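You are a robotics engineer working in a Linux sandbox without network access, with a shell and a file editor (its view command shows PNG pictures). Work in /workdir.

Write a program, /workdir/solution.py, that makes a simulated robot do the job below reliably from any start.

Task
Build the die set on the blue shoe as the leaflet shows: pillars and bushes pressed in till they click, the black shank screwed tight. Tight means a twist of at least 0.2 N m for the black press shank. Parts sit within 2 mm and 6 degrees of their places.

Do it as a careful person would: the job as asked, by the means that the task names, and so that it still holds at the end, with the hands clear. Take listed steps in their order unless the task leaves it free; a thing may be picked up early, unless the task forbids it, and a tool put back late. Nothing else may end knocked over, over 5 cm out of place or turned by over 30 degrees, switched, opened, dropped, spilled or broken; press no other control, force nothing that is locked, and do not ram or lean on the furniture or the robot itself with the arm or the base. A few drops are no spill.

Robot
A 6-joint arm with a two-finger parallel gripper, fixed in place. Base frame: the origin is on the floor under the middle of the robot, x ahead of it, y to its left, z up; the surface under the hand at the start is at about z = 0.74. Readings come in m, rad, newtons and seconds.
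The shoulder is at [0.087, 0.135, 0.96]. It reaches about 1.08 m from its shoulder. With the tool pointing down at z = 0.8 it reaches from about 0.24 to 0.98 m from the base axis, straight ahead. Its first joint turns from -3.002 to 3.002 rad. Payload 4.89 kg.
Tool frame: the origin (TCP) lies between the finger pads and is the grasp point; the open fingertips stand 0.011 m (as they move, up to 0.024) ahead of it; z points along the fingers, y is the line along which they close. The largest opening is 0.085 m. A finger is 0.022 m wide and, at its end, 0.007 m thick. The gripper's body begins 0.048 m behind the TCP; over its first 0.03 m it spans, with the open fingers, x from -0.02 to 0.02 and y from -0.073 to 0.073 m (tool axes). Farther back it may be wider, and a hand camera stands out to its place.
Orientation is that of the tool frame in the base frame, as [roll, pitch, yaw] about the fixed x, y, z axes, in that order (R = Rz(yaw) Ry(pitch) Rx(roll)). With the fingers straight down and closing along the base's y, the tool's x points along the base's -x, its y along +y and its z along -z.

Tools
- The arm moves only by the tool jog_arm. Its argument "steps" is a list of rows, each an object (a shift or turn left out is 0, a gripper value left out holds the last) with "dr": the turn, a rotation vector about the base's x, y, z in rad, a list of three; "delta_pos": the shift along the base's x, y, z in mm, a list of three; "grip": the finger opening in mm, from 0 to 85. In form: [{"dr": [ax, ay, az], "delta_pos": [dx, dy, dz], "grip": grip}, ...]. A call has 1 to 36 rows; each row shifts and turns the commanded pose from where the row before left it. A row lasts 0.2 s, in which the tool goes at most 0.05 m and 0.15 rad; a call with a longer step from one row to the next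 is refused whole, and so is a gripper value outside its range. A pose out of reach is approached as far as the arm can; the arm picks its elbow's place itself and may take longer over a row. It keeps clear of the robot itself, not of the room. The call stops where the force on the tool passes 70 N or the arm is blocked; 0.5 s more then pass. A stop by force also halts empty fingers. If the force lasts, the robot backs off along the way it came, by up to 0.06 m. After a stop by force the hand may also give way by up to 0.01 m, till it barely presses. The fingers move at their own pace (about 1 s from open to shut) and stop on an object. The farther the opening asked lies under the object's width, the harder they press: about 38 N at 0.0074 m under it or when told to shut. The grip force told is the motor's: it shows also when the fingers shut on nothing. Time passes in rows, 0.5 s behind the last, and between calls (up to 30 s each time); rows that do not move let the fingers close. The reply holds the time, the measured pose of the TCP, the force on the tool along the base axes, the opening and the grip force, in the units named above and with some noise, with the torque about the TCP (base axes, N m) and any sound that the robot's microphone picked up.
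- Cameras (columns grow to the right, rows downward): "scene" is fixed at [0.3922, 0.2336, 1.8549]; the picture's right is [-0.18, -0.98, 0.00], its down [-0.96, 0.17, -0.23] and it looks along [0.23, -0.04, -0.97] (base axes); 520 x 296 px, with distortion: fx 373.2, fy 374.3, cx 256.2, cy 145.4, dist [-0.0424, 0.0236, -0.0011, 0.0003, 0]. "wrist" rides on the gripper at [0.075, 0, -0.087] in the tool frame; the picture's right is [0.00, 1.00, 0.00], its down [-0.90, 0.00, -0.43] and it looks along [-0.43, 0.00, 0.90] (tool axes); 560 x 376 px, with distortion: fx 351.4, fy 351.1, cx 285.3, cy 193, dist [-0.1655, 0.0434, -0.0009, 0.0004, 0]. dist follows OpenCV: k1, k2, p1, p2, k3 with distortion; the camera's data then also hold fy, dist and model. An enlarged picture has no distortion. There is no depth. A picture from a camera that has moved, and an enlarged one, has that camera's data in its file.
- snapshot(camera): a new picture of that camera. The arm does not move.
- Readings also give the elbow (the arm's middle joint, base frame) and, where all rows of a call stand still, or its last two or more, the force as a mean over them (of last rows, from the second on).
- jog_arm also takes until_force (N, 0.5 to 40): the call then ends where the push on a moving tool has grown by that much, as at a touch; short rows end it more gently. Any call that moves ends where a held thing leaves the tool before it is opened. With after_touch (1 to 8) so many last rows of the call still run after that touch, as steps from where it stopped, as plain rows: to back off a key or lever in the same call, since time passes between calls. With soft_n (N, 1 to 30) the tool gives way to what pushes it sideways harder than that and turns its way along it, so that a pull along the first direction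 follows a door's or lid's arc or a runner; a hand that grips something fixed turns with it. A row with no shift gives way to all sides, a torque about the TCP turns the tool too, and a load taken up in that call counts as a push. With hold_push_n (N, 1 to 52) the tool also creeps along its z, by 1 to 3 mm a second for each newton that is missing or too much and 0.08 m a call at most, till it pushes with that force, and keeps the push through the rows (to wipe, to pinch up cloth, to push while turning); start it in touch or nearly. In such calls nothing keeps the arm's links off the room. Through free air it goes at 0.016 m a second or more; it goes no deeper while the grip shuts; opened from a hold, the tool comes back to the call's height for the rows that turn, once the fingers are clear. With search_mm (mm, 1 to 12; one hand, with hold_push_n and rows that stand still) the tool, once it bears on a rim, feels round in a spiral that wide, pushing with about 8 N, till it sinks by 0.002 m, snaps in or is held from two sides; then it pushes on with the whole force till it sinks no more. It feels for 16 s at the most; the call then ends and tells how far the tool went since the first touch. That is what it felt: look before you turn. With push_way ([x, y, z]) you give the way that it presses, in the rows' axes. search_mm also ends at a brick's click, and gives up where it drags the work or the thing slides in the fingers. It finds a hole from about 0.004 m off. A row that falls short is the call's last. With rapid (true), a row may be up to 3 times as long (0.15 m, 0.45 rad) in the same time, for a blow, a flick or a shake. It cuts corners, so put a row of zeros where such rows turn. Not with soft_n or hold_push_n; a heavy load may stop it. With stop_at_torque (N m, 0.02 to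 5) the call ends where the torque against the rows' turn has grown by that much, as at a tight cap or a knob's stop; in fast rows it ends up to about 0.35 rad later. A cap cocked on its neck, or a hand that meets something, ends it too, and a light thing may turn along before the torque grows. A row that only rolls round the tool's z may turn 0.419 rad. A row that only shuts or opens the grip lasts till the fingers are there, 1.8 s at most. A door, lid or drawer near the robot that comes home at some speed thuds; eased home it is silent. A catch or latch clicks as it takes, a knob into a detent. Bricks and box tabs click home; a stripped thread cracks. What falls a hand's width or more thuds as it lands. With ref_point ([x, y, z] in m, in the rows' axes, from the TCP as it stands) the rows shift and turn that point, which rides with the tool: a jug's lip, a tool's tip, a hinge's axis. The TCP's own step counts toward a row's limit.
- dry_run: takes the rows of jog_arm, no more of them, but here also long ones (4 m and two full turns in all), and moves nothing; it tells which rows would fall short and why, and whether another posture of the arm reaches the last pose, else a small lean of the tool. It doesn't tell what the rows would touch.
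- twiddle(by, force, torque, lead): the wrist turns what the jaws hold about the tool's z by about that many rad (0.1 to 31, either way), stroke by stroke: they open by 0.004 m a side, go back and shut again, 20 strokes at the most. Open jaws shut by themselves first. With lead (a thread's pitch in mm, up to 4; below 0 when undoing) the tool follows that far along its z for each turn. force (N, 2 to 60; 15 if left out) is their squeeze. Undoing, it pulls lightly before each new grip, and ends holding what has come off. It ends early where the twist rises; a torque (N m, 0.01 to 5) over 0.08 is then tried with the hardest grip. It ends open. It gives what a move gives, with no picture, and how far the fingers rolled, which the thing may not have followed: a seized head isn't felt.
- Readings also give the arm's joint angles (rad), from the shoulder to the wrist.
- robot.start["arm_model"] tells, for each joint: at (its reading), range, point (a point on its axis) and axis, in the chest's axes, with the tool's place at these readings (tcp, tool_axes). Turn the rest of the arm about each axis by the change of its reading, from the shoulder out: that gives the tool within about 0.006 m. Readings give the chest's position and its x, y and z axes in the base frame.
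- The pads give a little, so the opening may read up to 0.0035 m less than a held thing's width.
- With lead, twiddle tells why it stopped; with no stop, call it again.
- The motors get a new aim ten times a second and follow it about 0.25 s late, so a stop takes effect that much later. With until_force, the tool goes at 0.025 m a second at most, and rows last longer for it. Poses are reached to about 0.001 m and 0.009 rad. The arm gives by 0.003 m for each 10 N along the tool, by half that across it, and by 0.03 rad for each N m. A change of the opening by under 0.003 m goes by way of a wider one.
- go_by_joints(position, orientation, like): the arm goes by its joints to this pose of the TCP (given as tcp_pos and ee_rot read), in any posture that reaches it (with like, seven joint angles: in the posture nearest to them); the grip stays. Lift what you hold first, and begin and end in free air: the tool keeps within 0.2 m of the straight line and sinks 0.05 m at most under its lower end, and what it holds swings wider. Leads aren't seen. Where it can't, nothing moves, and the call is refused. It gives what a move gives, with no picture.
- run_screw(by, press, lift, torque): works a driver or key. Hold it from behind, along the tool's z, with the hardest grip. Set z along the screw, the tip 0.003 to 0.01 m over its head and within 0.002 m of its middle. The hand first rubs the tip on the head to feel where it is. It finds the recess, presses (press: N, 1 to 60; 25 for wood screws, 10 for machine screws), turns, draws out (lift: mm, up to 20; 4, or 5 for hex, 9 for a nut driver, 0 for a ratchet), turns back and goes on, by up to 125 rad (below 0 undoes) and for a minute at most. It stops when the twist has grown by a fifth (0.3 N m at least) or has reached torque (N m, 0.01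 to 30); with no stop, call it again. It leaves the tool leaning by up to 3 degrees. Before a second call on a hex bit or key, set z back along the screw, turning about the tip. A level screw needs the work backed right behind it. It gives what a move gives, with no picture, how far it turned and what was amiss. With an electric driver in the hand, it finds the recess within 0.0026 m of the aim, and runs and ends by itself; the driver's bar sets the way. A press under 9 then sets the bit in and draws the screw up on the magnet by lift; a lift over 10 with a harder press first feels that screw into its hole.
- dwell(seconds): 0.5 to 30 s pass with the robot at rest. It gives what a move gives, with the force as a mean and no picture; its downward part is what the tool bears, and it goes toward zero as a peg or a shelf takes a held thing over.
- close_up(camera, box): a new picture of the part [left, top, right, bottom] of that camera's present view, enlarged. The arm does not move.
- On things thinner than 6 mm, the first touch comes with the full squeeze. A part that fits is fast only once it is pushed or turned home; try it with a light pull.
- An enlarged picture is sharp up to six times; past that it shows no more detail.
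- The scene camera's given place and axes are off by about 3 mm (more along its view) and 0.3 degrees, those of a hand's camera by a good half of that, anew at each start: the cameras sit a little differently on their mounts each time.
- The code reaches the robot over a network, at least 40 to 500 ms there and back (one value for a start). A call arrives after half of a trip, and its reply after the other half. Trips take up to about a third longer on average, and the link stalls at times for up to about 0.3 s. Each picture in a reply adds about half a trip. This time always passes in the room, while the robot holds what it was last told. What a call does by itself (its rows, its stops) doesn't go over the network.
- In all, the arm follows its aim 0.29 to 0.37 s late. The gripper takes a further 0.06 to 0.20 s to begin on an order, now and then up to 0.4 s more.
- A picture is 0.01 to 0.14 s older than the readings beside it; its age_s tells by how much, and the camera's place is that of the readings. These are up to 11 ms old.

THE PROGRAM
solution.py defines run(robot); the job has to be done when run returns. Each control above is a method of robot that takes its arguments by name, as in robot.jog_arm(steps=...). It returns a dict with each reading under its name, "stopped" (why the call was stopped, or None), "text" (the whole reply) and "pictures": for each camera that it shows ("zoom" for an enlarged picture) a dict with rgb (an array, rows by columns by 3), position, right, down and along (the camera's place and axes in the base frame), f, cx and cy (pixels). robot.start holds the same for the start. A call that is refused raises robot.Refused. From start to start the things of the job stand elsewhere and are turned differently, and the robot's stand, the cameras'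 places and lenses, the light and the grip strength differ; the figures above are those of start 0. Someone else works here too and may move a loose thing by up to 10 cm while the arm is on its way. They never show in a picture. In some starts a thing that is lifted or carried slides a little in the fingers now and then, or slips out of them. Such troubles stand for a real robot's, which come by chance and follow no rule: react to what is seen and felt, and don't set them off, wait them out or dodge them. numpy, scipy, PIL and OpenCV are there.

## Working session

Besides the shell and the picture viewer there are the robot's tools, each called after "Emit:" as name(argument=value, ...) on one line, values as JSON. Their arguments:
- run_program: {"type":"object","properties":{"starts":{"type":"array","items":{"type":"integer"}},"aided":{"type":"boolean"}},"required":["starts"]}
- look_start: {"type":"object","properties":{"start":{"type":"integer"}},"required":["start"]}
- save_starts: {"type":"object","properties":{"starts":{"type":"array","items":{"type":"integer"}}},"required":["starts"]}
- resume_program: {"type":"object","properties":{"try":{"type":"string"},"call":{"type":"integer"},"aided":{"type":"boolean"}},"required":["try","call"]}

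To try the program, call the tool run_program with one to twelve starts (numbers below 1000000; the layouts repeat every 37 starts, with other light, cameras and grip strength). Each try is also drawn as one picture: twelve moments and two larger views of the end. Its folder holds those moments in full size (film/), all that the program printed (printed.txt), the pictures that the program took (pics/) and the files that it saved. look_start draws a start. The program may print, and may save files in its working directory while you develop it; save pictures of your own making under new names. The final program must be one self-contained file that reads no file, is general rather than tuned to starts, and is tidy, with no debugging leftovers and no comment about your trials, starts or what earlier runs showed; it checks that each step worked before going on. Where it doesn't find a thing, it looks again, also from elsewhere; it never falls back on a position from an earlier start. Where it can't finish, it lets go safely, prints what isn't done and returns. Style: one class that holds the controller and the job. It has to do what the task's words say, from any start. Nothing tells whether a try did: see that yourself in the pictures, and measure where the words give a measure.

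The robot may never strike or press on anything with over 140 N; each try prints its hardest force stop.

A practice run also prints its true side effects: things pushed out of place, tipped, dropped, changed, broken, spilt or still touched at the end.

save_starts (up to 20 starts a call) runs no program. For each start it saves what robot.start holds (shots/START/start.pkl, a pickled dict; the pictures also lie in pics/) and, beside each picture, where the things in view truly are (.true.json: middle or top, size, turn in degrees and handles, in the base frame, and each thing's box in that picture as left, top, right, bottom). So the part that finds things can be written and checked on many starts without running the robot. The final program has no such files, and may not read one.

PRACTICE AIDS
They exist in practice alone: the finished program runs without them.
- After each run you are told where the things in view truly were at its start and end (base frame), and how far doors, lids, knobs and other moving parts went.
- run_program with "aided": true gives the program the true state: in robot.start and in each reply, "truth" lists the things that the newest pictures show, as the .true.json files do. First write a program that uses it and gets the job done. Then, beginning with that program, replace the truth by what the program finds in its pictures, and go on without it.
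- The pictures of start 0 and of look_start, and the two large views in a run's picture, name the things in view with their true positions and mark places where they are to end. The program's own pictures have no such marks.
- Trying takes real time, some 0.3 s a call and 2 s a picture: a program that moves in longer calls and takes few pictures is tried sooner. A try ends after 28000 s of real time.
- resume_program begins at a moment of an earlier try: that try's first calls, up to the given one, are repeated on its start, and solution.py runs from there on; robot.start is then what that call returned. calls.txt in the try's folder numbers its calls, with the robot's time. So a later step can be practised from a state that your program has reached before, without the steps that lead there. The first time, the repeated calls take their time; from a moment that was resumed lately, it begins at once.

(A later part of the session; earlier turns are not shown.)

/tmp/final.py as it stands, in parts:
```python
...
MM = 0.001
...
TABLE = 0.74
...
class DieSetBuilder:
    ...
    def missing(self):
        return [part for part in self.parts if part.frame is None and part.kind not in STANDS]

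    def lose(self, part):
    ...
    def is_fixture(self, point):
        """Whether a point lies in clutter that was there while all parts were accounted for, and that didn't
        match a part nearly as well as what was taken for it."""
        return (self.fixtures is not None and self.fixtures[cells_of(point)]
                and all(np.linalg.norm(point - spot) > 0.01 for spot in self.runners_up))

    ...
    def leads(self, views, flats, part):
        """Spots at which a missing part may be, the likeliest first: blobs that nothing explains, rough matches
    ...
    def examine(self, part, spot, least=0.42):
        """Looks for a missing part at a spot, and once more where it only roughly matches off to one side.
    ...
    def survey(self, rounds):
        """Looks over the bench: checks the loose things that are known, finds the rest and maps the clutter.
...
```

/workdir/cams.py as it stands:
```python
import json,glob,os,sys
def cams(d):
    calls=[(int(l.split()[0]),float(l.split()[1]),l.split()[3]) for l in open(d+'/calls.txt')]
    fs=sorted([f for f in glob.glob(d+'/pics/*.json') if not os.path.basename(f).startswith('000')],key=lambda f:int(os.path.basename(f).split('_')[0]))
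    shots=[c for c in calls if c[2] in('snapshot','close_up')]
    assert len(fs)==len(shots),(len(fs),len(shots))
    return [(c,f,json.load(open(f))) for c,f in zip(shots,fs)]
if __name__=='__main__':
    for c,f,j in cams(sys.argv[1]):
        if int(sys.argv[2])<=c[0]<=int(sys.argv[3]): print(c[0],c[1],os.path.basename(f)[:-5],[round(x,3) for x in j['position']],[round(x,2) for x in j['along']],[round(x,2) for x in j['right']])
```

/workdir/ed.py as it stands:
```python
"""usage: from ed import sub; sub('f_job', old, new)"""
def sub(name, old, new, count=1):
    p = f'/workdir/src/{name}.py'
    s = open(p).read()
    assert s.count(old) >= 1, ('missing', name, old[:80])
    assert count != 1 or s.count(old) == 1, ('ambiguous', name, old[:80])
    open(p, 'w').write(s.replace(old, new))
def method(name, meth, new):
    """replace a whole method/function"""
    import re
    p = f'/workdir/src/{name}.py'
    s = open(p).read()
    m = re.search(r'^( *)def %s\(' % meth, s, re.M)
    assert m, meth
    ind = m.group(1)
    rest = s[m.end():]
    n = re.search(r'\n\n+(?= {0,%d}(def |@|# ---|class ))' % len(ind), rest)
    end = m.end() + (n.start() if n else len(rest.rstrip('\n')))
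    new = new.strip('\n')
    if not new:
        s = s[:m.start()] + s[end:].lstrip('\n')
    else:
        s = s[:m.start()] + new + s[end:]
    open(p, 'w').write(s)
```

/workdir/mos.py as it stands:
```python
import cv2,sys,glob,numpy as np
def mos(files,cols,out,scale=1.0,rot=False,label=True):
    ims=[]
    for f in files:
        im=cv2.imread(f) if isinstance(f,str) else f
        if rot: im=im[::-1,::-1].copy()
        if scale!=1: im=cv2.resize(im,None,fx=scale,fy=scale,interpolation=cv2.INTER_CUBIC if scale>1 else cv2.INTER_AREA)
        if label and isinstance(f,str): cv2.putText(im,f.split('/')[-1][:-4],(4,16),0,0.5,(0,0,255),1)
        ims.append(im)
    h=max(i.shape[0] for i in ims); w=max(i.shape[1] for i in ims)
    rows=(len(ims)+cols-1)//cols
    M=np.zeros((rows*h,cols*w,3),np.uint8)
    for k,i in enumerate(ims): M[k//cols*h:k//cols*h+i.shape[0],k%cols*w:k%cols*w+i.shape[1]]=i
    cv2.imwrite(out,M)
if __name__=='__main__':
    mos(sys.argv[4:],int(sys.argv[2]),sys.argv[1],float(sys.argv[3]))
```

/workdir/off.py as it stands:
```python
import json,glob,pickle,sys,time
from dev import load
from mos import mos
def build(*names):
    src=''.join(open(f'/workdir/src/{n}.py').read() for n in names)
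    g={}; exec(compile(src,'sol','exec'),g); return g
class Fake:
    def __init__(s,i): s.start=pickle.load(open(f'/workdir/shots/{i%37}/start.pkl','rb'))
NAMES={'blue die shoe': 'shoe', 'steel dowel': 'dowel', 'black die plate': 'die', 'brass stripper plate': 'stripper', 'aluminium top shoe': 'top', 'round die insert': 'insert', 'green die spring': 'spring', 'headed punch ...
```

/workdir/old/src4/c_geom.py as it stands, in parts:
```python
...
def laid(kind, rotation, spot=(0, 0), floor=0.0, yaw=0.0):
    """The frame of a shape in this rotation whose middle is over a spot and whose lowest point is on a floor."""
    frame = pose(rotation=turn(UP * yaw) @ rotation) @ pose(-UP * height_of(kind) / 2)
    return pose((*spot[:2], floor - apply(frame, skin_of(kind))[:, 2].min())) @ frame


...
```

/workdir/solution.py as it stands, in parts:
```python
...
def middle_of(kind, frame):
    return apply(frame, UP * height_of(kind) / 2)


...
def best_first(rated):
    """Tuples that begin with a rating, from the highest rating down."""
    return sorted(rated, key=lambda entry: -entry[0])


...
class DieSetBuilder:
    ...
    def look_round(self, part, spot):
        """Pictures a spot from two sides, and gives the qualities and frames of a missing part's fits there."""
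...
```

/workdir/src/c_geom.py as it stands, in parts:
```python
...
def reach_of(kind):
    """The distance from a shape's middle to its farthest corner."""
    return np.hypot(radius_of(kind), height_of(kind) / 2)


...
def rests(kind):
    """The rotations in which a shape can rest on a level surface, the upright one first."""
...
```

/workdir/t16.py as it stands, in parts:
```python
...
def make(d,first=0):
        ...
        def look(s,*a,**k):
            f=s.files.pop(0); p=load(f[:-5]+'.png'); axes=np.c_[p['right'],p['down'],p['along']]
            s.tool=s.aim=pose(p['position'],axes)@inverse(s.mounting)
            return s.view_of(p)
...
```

Emit:
run_program(starts=[21,23])

```text
start 21: the program ran to its end; ended at 1262 s after 698 calls; force stops 0; side effects: none; picture: runs/049_start21/film.png
truly, at the start (base frame, m): blue die shoe middle [0.604, 0.09, 0.751], turned -97.0 degrees; steel dowel middle [0.837, 0.189, 0.772], turned -95.0 degrees; black die plate middle [0.755, -0.037, 0.747], turned 124.0 degrees; brass stripper plate middle [0.696, 0.342, 0.746], turned 106.0 degrees; aluminium top shoe middle [0.494, -0.121, 0.749], turned -80.0 degrees; green die spring middle [0.564, 0.384, 0.765], turned 89.0 degrees; headed punch middle [0.69, 0.136, 0.765], turned 16.0 degrees; round die insert middle [0.614, -0.351, 0.747], turned -101.0 degrees; green die spring middle [0.447, 0.139, 0.765], turned 159.0 degrees; headed punch middle [0.535, -0.411, 0.765], turned 42.0 degrees; guide pillar middle [0.845, 0.28, 0.806], turned -95.0 degrees; guide pillar middle [0.841, 0.235, 0.806], turned -95.0 degrees; bronze guide bush middle [0.787, -0.355, 0.753], turned 38.0 degrees; bronze guide bush middle [0.699, -0.45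, 0.753], turned -115.0 degrees; black press shank middle [0.661, -0.076, 0.766], turned 10.0 degrees
truly, at the end (base frame, m): blue die shoe middle [0.604, 0.09, 0.751], turned -97.0 degrees; steel dowel middle [0.594, 0.126, 0.772], turned -107.0 degrees; black die plate middle [0.604, 0.091, 0.769], turned 83.0 degrees; brass stripper plate middle [0.605, 0.091, 0.782], turned 83.0 degrees; aluminium top shoe middle [0.604, 0.091, 0.821], turned -97.0 degrees; green die spring middle [0.612, 0.156, 0.787], turned 83.0 degrees; green die spring middle [0.596, 0.025, 0.787], turned 152.0 degrees; guide pillar middle [0.612, 0.156, 0.8], turned -102.0 degrees; guide pillar middle [0.596, 0.025, 0.8], turned -117.0 degrees; bronze guide bush middle [0.612, 0.156, 0.827], turned 16.0 degrees; bronze guide bush middle [0.596, 0.025, 0.827], turned -150.0 degrees; black press shank middle [0.604, 0.091, 0.847], turned -103.0 degrees
The die set is built.

start 23: the program ran to its end; ended at 1441 s after 884 calls; force stops 0; side effects: none; picture: runs/049_start23/film.png
truly, at the start (base frame, m): blue die shoe middle [0.673, 0.093, 0.751], turned -33.0 degrees; black die plate middle [0.498, 0.047, 0.747], turned -26.0 degrees; brass stripper plate middle [0.576, 0.469, 0.746], turned 43.0 degrees; aluminium top shoe middle [0.545, -0.175, 0.749], turned 42.0 degrees; round die insert middle [0.811, -0.345, 0.747], turned -103.0 degrees; green die spring middle [0.643, 0.301, 0.765], turned -8.0 degrees; headed punch middle [0.811, 0.047, 0.765], turned 43.0 degrees; round die insert middle [0.871, -0.177, 0.747], turned 151.0 degrees; green die spring middle [0.575, 0.247, 0.765], turned -126.0 degrees; headed punch middle [0.62, -0.352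, 0.765], turned 111.0 degrees; guide pillar middle [0.819, 0.421, 0.806], turned -107.0 degrees; guide pillar middle [0.805, 0.377, 0.806], turned -107.0 degrees; bronze guide bush middle [0.757, -0.314, 0.753], turned -7.0 degrees; bronze guide bush middle [0.691, -0.258, 0.753], turned -150.0 degrees; black press shank middle [0.846, 0.109, 0.766], turned 147.0 degrees
truly, at the end (base frame, m): blue die shoe middle [0.673, 0.093, 0.751], turned -33.0 degrees; black die plate middle [0.673, 0.093, 0.769], turned -33.0 degrees; brass stripper plate middle [0.673, 0.093, 0.782], turned -33.0 degrees; aluminium top shoe middle [0.673, 0.093, 0.821], turned -33.0 degrees; green die spring middle [0.617, 0.129, 0.787], turned 4.0 degrees; green die spring middle [0.728, 0.057, 0.787], turned -81.0 degrees; guide pillar middle [0.617, 0.129, 0.8], turned -65.0 degrees; guide pillar middle [0.728, 0.057, 0.8], turned -116.0 degrees; bronze guide bush middle [0.728, 0.057, 0.827], turned -85.0 degrees; bronze guide bush middle [0.617, 0.129, 0.827], turned 132.0 degrees; black press shank middle [0.673, 0.093, 0.847], turned 157.0 degrees
Setback: the pillar has been moved.
Setback: the pillar is not where it was seen.
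Setback: the pillar has been moved.
Setback: the pillar is not where it was seen.
Setback: the fingers did not close on the pillar.
Setback: the pillar is not where it was seen.
Setback: the pillar is not where it was seen.
Setback: the fingers did not close on the pillar.
Setback: the spring has slipped out of the fingers.
The die set is built.
```

```bash
cd /workdir; grep -h "SHORT\| lag " runs/049_start2[13]/log.txt | cut -c1-200 | head; grep -n "insert" runs/049_start21/log.txt | head -8 | cut -c1-150; echo; awk '/found|measure|pillar|SETBACK|gripped|MISSING|lost|grasp|travel|HEARD/' runs/049_start23/log.txt | cut -c1-170 | sed -n 1,95p
```

```text
16:  84.2 c29   found insert [606.4 -52.3 740. ] 0.59 
20:  84.2 c29   other insert [ 712.7 -732.9  740. ] 0.49 
21:  84.2 c29   other insert [ 613.6 -350.4  740. ] 0.49 
22:  84.2 c29   other insert [ 620.1 -733.7  740. ] 0.46 
23:  84.2 c34 MISSING ['insert'] 
29: 119.2 c37 examine insert [1005.4  317.3] rest 0.04 [1011.7  323.4  748. ] 90.00 
30: 119.2 c39 examine insert [1005.4  317.3] lean 0.01 [1007.6  319.4  750.3] 55.53 
31: 132.2 c41 examine insert [ 613.3 -352. ] rest 0.62 [ 614.  -350.2  747. ] 0.00 d007 d008

  39.5 c6   found shoe [673.7  93.2 740. ] 0.66 
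  64.9 c25   found rack [798.3 356.1 740. ] 0.74 
  64.9 c25   found block [ 766.7 -145.1  740. ] 0.68 
  64.9 c25   found die [497.3  47.4 740. ] 0.68 
  64.9 c25   found top [ 544.6 -174.7  740. ] 0.65 
  64.9 c25   found stripper [574.7 468.3 740. ] 0.63 
  64.9 c29   found spring [574.8 246.3 740. ] 0.86 
  64.9 c29   found spring [642.4 300.5 740. ] 0.82 
  64.9 c29   found dowel [791.2 333.3 750. ] 0.71 
  64.9 c29   found dowel [777.9 291.3 750. ] 0.69 
  64.9 c29   found punch [ 619.8 -351.8  740. ] 0.66 
  64.9 c29   found shank [845.9 109.2 740. ] 0.64 
  64.9 c29   found punch [810.5  46.5 740. ] 0.63 
  64.9 c29   found pillar [805.1 377.9 750. ] 0.62 
  64.9 c29   found insert [ 871. -177.  740.] 0.58 
  64.9 c29   found bush [ 756.4 -313.7  740. ] 0.58 
  64.9 c29   found bush [ 690.5 -258.1  740. ] 0.57 
  64.9 c29   found insert [ 810.7 -344.7  740. ] 0.57 
  64.9 c34 MISSING ['pillar'] 
  99.9 c40 examine pillar [ 915.7 -218. ] rest 0.55 [ 910.5 -218.2  748. ] 90.00 d007 d008
 110.6 c46 measure pillar [ 0.3 -0.5  0.  -0. ] 0.73 d009
 118.2 c46 gripped [805.3 377.8 855.3] [ 0.   0.1 -0.1] [0.0, -0.01, 0.03] open 16.0 39.70 
 118.2 c46 measure pillar [ 0.2  0.5  0.  -0. ] 0.56 d010
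 124.2 c47 measure shoe [-0.3 -0.1  0.  -1. ] 0.66 d011
 125.6 c47 SLID pillar [ 0.3  1.  -0.6] 0.48 0.72 d012
 133.8 c47 slot pillar [729.3  57.9 744. ] short 0.00 
 136.0 c47 HEARD heard: snap 
 144.1 c47 seated pillar [-0.2 -0.5 -0.4  0.   1.4  0.4] 0.76 d013
 144.1 c57 grasp pillar 11.26 [-25.5   5.7 900. ] 30.00 
 156.5 c57 measure pillar [ 0.   0.2  0.  -1.7] 0.46 d014
 156.5 c66 grasp pillar 11.26 [-25.5   5.7 900. ] 30.00 
 156.5 c66 travel 5 12.92 
 172.7 c67 expect pillar 0.19 198 d015
 172.7 c67 SETBACK the pillar has been moved 
 174.2 c75 grasp pillar 11.22 [-25.5   5.7 900. ] 30.00 
 174.2 c75 travel 5 14.61 
 188.1 c76 measure pillar [ 5.7 -5.6  0.  31.1] 0.36 d016
 190.5 c76 measure pillar [ 0.9  7.4  0.  30.3] 0.34 d017
 190.5 c76 SETBACK the pillar is not where it was seen 
 195.7 c77 examine pillar [ 910.5 -218. ] rest 0.45 [ 927.7 -225.7  748. ] 90.00 d018 d019
 195.7 c83 examine pillar [ 910.5 -218. ] lean 0.43 [ 927.7 -224.7  748.2] 89.07 d020 d021
 206.8 c85 examine pillar [ 927.7 -225.7] rest 0.45 [ 927.3 -225.5  748. ] 90.00 d022 d023
 206.8 c91 examine pillar [ 927.7 -225.7] lean 0.43 [ 924.8 -224.5  756.9] 80.93 d024 d025
 206.8 c100 grasp pillar 11.46 [-25.5   5.7 900. ] 30.00 
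 225.4 c100 measure pillar [ 0.   1.8  0.  -0.9] 0.47 d026
 225.4 c109 grasp pillar 11.42 [-25.5   5.7 900. ] 30.00 
 225.4 c110 travel 5 16.42 
 241.6 c110 expect pillar 0.14 198 d027
 241.6 c110 SETBACK the pillar has been moved 
 243.3 c118 grasp pillar 11.37 [-25.5   5.7 900. ] 30.00 
 243.3 c119 travel 5 16.05 
 257.2 c119 measure pillar [ 3.5 -3.9  0.  33.1] 0.33 d028
 259.6 c119 measure pillar [ 3.3  3.4 -0.  26. ] 0.38 d029
 259.6 c119 SETBACK the pillar is not where it was seen 
 265.0 c121 examine pillar [ 927.8 -223.9] rest 0.49 [ 942.4 -230.9  748. ] 90.00 d030 d031
 265.0 c127 examine pillar [ 927.8 -223.9] lean 0.47 [ 942.4 -230.   748. ] 89.01 d032 d033
 265.0 c134 grasp pillar 11.72 [-25.5   5.7 900. ] 30.00 
 283.6 c134 measure pillar [7.5 2.3 0.  3.5] 0.34 d034
 286.2 c135 measure pillar [ 8.   0.2 -0.   0.5] 0.44 d035
 286.2 c141 grasp pillar 12.35 [-25.5   5.7 900. ] 30.00 
 286.2 c142 travel 5 20.41 
 301.7 c142 expect pillar 0.32 198 d036
 303.0 c142 gripped [ 951.5 -195.4  801.9] [0.9 0.  0.5] [0.02, 0.03, -0.05] open 30.1 0.10 stopped in row 3: TOUCH 
 303.9 c142 SETBACK the fingers did not close on the pillar 
 305.1 c142 travel 5 26.10 
 313.9 c144 examine pillar [ 950.4 -230.7] rest 0.48 [ 977.  -209.7  748. ] 90.00 d037 d038
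 313.9 c150 examine pillar [ 950.4 -230.7] lean 0.47 [ 973.7 -237.   753.2] 87.62 d039 d040
 324.8 c151 examine pillar [ 977.  -209.7] rest 0.44 [ 976.7 -226.   748. ] 90.00 d041 d042
 324.8 c156 examine pillar [ 977.  -209.7] lean 0.42 [ 984.7 -231.6  788.9] 44.27 d043 d044
 324.8 c160 grasp pillar 13.28 [-25.5   5.7 900. ] 30.00 
 336.1 c160 measure pillar [-1.4  1.2 -0.   4. ] 0.31 d045
 338.6 c161 measure pillar [-0.3 -8.   0.   5.2] 0.34 d046
 338.6 c161 SETBACK the pillar is not where it was seen 
 342.4 c162 examine pillar [ 977.  -209.7] rest 0.48 [ 976.8 -225.7  748. ] 90.00 d047 d048
 342.4 c169 examine pillar [ 977.  -209.7] lean 0.40 [ 985.1 -231.7  788.9] 44.41 d049 d050
 342.4 c171 grasp pillar 13.28 [-23.6   3.9 800. ] 30.00 
 354.1 c171 measure pillar [-0.6  0.6  0.   9.4] 0.34 d051
 356.7 c172 measure pillar [ 0.3 -3.2  0.   1.8] 0.38 d052
 356.7 c172 SETBACK the pillar is not where it was seen 
 360.4 c173 examine pillar [ 976.8 -225.7] rest 0.46 [ 977.3 -236.   748. ] 90.00 d053 d054
 360.4 c179 examine pillar [ 976.8 -225.7] lean 0.42 [ 984.3 -231.7  789.3] 45.39 d055 d056
 360.4 c180 grasp pillar 13.28 [-23.6   3.9 800. ] 30.00 
 370.2 c180 measure pillar [-1.1  0.4  0.   3.7] 0.36 d057
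 372.7 c181 measure pillar [ 0.3 -1.4  0.   1.7] 0.42 d058
 372.7 c182 grasp pillar 13.30 [-25.5   5.7 900. ] 30.00 
 372.7 c183 travel 5 25.22 
 383.6 c183 expect pillar 0.34 198 d059
 385.4 c183 gripped [ 977.8 -211.   789.3] [-0.5  0.1 -0.7] [-0.02, 0.0, 0.01] open 29.9 0.00 stopped in row 5: TOUCH 
 386.4 c183 SETBACK the fingers did not close on the pillar 
 387.7 c184 travel 5 26.70 
 397.2 c185 examine pillar [ 977.6 -237.5] rest 0.42 [1005.7 -244.5  748. ] 90.00 d060 d061
 397.2 c191 examine pillar [ 977.6 -237.5] lean 0.48 [1003.2 -236.8  760.5] 70.51 d062 d063
 408.7 c193 examine pillar [1003.2 -236.8] rest 0.49 [1012.6 -245.5  748. ] 90.00 d064 d065
 408.7 c199 examine pillar [1003.2 -236.8] lean 0.45 [1020.5 -238.9  789. ] 45.50 d066 d067
 408.7 c199 grasp pillar 100.00 None None 
```

```bash
cd /workdir; sed -n 20,32p runs/049_start23/log.txt | cut -c1-170; echo ...; awk '$1>408' runs/049_start23/log.txt | cut -c1-150 | head -40; cd runs/049_start23; python3 ../../mos.py ../../v/a.png 3 0.75 d007.jpg d008.jpg d014.jpg d015.jpg d036.jpg d059.jpg $(ls pics/*_wrist.png | sort -V | sed -n '14,15p;19p'); grep -h "found pillar" ../04[3-5]*/log.txt | awk '{print $(NF)}' | sort -n | tr '\n' ' '
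```

```text
  64.9 c34 MISSING ['pillar'] 
  64.9 c39   lead [ 915.7 -218. ] 0.45 
  64.9 c39   lead [ 713.3 -605.4] 0.36 
  64.9 c39   lead [903.3 -54. ] 0.35 
  64.9 c39   lead [383.1 653.6] 0.35 
  64.9 c39   lead [904. -34.] 0.34 
  99.9 c40 examine pillar [ 915.7 -218. ] rest 0.55 [ 910.5 -218.2  748. ] 90.00 d007 d008
 110.6 c46 measure pillar [ 0.3 -0.5  0.  -0. ] 0.73 d009
 118.2 c46 gripped [805.3 377.8 855.3] [ 0.   0.1 -0.1] [0.0, -0.01, 0.03] open 16.0 39.70 
 118.2 c46 measure pillar [ 0.2  0.5  0.  -0. ] 0.56 d010
 118.2 c46 ref [-0.1  0.2  6.8] 0.56 0.56 hold [-0.3 23.3 -2.8] 
 124.2 c47 measure shoe [-0.3 -0.1  0.  -1. ] 0.66 d011
 125.6 c47 SLID pillar [ 0.3  1.  -0.6] 0.48 0.72 d012
...
 408.7 c193 examine pillar [1003.2 -236.8] rest 0.49 [1012.6 -245.5  748. ] 90.00 d064 d065
 408.7 c199 examine pillar [1003.2 -236.8] lean 0.45 [1020.5 -238.9  789. ] 45.50 d066 d067
 408.7 c199 grasp pillar 100.00 None None 
 418.0 c200 measure pillar [-0.2  2.1  0.   0. ] 0.34 d068
 420.5 c200 measure pillar [ 0.4  0.4  0.  -1.7] 0.42 d069
 420.5 c200 grasp pillar 100.00 None None 
 420.5 c201 travel 3 18.53 
 435.0 c201 touch [1013.  -246.4  784. ] [-2.4 -0.2  4.2] [-0.04, -0.02, -0.01] open 0.0 32.30 
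 440.9 c201 dragged [ 866.2 -308.1  766.4] [2.8 1.  5.1] [0.04, -0.07, 0.0] open 0.0 31.60 
 446.4 c203 examine pillar [ 865.1 -306.3] rest 0.04 [ 889.5 -330.6  748. ] 90.00 
 446.4 c209 examine pillar [ 865.1 -306.3] lean 0.07 [ 883.1 -331.7  792.7] 36.44 
 489.1 c213   found pillar [818.4 421.3 750. ] 0.61 
 489.1 c217 MISSING [] 
 502.1 c218 measure pillar [ 0.7 -0.1 -0.   0. ] 0.70 d070
 511.4 c218 gripped [819.6 421.  856.9] [-0.1  0.   0. ] [0.01, -0.02, 0.03] open 15.4 39.90 
 511.4 c218 measure pillar [ 0.3 -0.4  0.  -0. ] 0.78 d071
 511.4 c218 ref [-0.   0.2  5.1] 0.78 0.73 hold [ 0.1 25.1 -2.8] 
 517.1 c219 measure shoe [-0.8 -0.4 -0.  -5.6] 0.74 d072
 522.3 c219 slot pillar [617.3 128.7 744. ] short 0.00 
 522.3 c219 above [617.4 128.5 764.8] [ 0.7  0.1 -2.1] [0.02, -0.01, -0.01] open 15.4 39.50 
 524.4 c219 HEARD heard: snap 
 526.7 c219 pushed [617.7 128.7 744. ] [-2.   2.1 11.8] [0.07, 0.09, 0.02] open 15.4 39.70 
 532.0 c219 seated pillar [ 0.2  0.  -0.5  0.   2.2  0.3] 0.70 d073
 535.9 c221 measure dowel [ 0.4  0.4 -0.   0. ] 0.59 d074
 544.7 c222 gripped [778.3 291.3 797.4] [ 0.   0.1 -0.1] [-0.01, 0.01, 0.02] open 9.6 39.90 
 544.7 c222 measure dowel [ 0.5  0.1 -0.   0. ] 0.58 d075
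 544.7 c222 ref [-0.   0.2  8.7] 0.58 0.57 hold [-0.6 23.7 -0.6] 
 550.7 c223 measure shoe [-0.1  0.1 -0.   2.8] 0.70 d076
 558.3 c224 slot dowel [709.   86.3 750. ] short 0.00 
 558.3 c224 above [709.1  86.7 765.5] [ 0.1 -0.4 -0.3] [0.01, -0.01, 0.03] open 9.6 40.10 
 562.5 c224 pushed [709.5  85.8 749.7] [-2.3  0.2  8.2] [0.01, 0.11, 0.0] open 9.6 39.50 
 567.4 c224 seated dowel [ 0.3  0.2  0.8 -0.  -0.2  0.6] 0.69 d077
 571.1 c225 measure dowel [ 0.3  0.  -0.   0. ] 0.67 d078
 579.4 c227 gripped [791.7 334.  798.4] [ 0.3 -0.1 -0.1] [-0.02, -0.01, -0.01] open 9.8 39.90 
 579.4 c227 measure dowel [ 0.8  0.4  0.  -0. ] 0.59 d079
 579.4 c227 ref [0.1 0.  7.4] 0.59 0.59 hold [-0.7 24.4  3. ] 
 584.5 c228 measure shoe [-0.2  0.2 -0.   2.8] 0.74 d080
 594.6 c228 slot dowel [636.6  99.6 750. ] short 0.00 
 594.6 c228 above [636.3  99.9 764.9] [-0.8 -0.3  0.4] [0.01, -0.02, -0.02] open 9.8 39.60 
 598.7 c228 pushed [636.5  99.8 749.6] [-2.1  0.1  8.4] [0.02, 0.07, 0.02] open 9.8 40.20 
0.57 0.58 0.58 0.59 0.59 0.60 0.60 0.60 0.61 0.61 0.62 0.62 0.62 0.63 0.63 0.63 0.64 0.64 0.64 0.64 0.64 0.65 0.65 0.65 0.65 0.65 0.66 0.66 0.66 0.66 0.67 0.67 0.67 0.68 0.69 0.69 0.69 0.70 0.70 0.71 0.71 0.71 0.71 0.72 0.72 0.73 
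```

View /workdir/v/a.png

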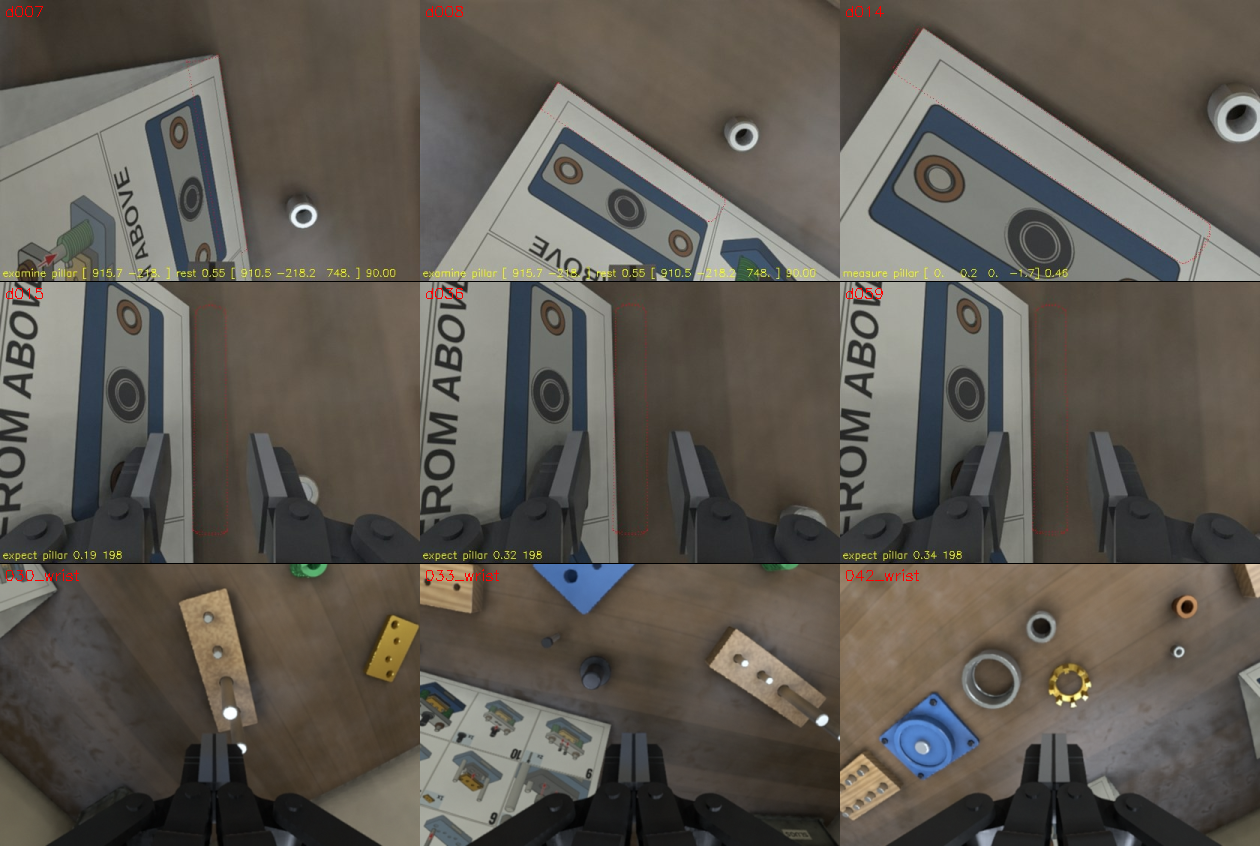

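```bash
cd /workdir; python3 - <<'E'
from ed import sub, method
sub('e_survey','''        for part in self.missing():
            for spot in self.leads(views, flats, part)[:3 + 3 * rounds]:
''','''        # A part that was never seen is likelier to have been out of sight than to lie about, so another tour is first.
        for part in [part for part in self.missing() if rounds or part.last is not None]:
            for spot in self.leads(views, flats, part)[:3 + 3 * rounds]:
''')
sub('e_survey','''        Tells whether it matches with the least quality asked."""
''','''        Tells whether it matches with the least quality asked, and more where such a match has failed before."""
''')
sub('e_survey','''        part.examined.append((spot[:2], max(least - quality, 0.0)))
''','''        if frame is not None:
            least += 0.05 * self.doubts(part.kind, frame, 2 * reach_of(part.kind) + 0.02)
        part.examined.append((spot[:2], max(least - quality, 0.0)))
''')
sub('e_survey','''        doubts = sum(kind == part.kind and np.linalg.norm(spot - frame[:3, 3]) < 6 * MM for kind, spot in self.doubted)
        doubts += (len(views) < 2) + 2 * self.is_fixture(frame[:3, 3])
''','''        doubts = self.doubts(part.kind, frame, 6 * MM) + (len(views) < 2) + 2 * self.is_fixture(frame[:3, 3])
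''')
sub('e_survey','''    def confirm(self, views, part, frame):
''','''    def doubts(self, kind, frame, within):
        """How often a match of this kind within a distance of a frame has failed a closer look."""
        return sum(other == kind and np.linalg.norm(spot - frame[:3, 3]) < within for other, spot in self.doubted)

    def confirm(self, views, part, frame):
''')
E
grep -n "def reach_of" -A4 src/c_geom.py; grep -h "examine" runs/04[2-5]*/log.txt | awk '{for(i=1;i<=NF;i++) if($i=="rest"||$i=="lean") if($(i+1)>0.42) print $4, $(i+1)}' | sort | awk '{a[$1]=a[$1]" "$2} END{for(k in a) print k, a[k]}' | cut -c1-260
./mkfinal; cat > t18.py <<'E'
from t16 import *
b=make('runs/049_start23'); b.survey(0); print([p.kind for p in b.missing()], len(b.files))
p=b.missing()[0]; fr=b.laid(p,rests('pillar')[-1],(0.91,-0.218),TABLE)
b.look_round=lambda part,spot:[(0.0,None),(0.45,fr)]
print(b.examine(p,np.array([0.91,-0.218]))); b.doubted.append(('pillar',fr[:3,3]+0.01)); b.lose(p); print(b.examine(p,np.array([0.91,-0.218])))
b.look_round=lambda part,spot:[(0.0,None)]; print(b.examine(p,np.array([0.91,-0.218])))
E
timeout 120 python3 t18.py
```

```text
86:def reach_of(kind):
87-    """The distance from a shape's middle to its farthest corner."""
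88-    return np.hypot(radius_of(kind), height_of(kind) / 2)
89-
90-
insert  0.44 0.47 0.54 0.58 0.59 0.63 0.66
shank  0.44 0.47 0.47 0.51 0.52 0.53 0.53 0.56 0.62 0.62 0.62 0.65 0.68
pillar  0.44 0.47 0.68 0.70 0.72 0.72 0.72 0.72 0.76
dowel  0.44 0.56 0.57 0.60 0.61 0.61 0.68
punch  0.49 0.58 0.62 0.63 0.65 0.66 0.67 0.70 0.71 0.72
die  0.62 0.62 0.69
bush  0.44 0.44 0.45 0.48 0.48 0.49 0.50 0.50 0.50 0.51 0.51 0.52 0.52 0.54 0.54 0.54 0.55 0.55 0.56 0.62 0.73
stripper  0.69 0.72
top  0.45 0.45 0.46 0.48 0.51
spring  0.43 0.44 0.44 0.45 0.45 0.49 0.49 0.51 0.52 0.52 0.54 0.55 0.57 0.60 0.70
1909 solution.py
unused def __init__
attrs never read set()
undefined set()
self attrs undefined set()
Traceback (most recent call last):
  File "/workdir/t18.py", line 2, in <module>
    b=make('runs/049_start23'); b.survey(0); print([p.kind for p in b.missing()], len(b.files))
  File "/workdir/t16.py", line 8, in make
    class F:
        start=pickle.load(open(f'/workdir/shots/{n%37}/start.pkl','rb'))
  File "/workdir/t16.py", line 9, in F
    start=pickle.load(open(f'/workdir/shots/{n%37}/start.pkl','rb'))
                      ~~~~^^^^^^^^^^^^^^^^^^^^^^^^^^^^^^^^^^^^^^^^^
FileNotFoundError: [Errno 2] No such file or directory: '/workdir/shots/23/start.pkl'
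```

```bash
cd /workdir; python3 - <<'E'
from ed import sub, method
method('e_survey','examine','''
    def examine(self, part, spot, rounds=0):
        """Looks for a missing part at a spot, and once more where it only roughly matches off to one side.
        Tells whether it matches. It asks more where a match has failed before, and less with each round."""
        quality, frame = best_first(self.look_round(part, spot))[0]
        if 0.3 < quality < 0.5 and np.linalg.norm(middle_of(part.kind, frame)[:2] - spot[:2]) > 0.018:
            quality, frame = best_first([(quality, frame)] + self.look_round(part, middle_of(part.kind, frame)))[0]
        doubts = 0 if frame is None else self.doubts(part.kind, frame, 2 * reach_of(part.kind) + 0.02)
        least = 0.42 - 0.03 * rounds + 0.025 * (2 - rounds) * doubts
        part.examined.append((spot[:2], max(least - quality, 0.0)))
        part.frame = frame if quality > least else None
        return part.frame is not None
''')
sub('e_survey',"self.examine(part, spot, 0.42 - 0.03 * rounds)","self.examine(part, spot, rounds)")
E
./mkfinal; sed -i "s#shots/{n%37}/start.pkl#shots/{n%37 if n%37<22 else 21}/start.pkl#" t16.py; timeout 120 python3 t18.py; grep -n "examine(" solution.py; grep -c "#D\|self.note\|self.say" solution.py; cp solution.py old/sol_050_final.py
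```

```text
1909 solution.py
unused def __init__
attrs never read set()
undefined set()
self attrs undefined set()
['pillar'] 216
True
False
False
1176:    def examine(self, part, spot, rounds=0):
1241:                    if self.examine(part, spot, rounds):
1250:                    self.examine(part, part.last)
0
```

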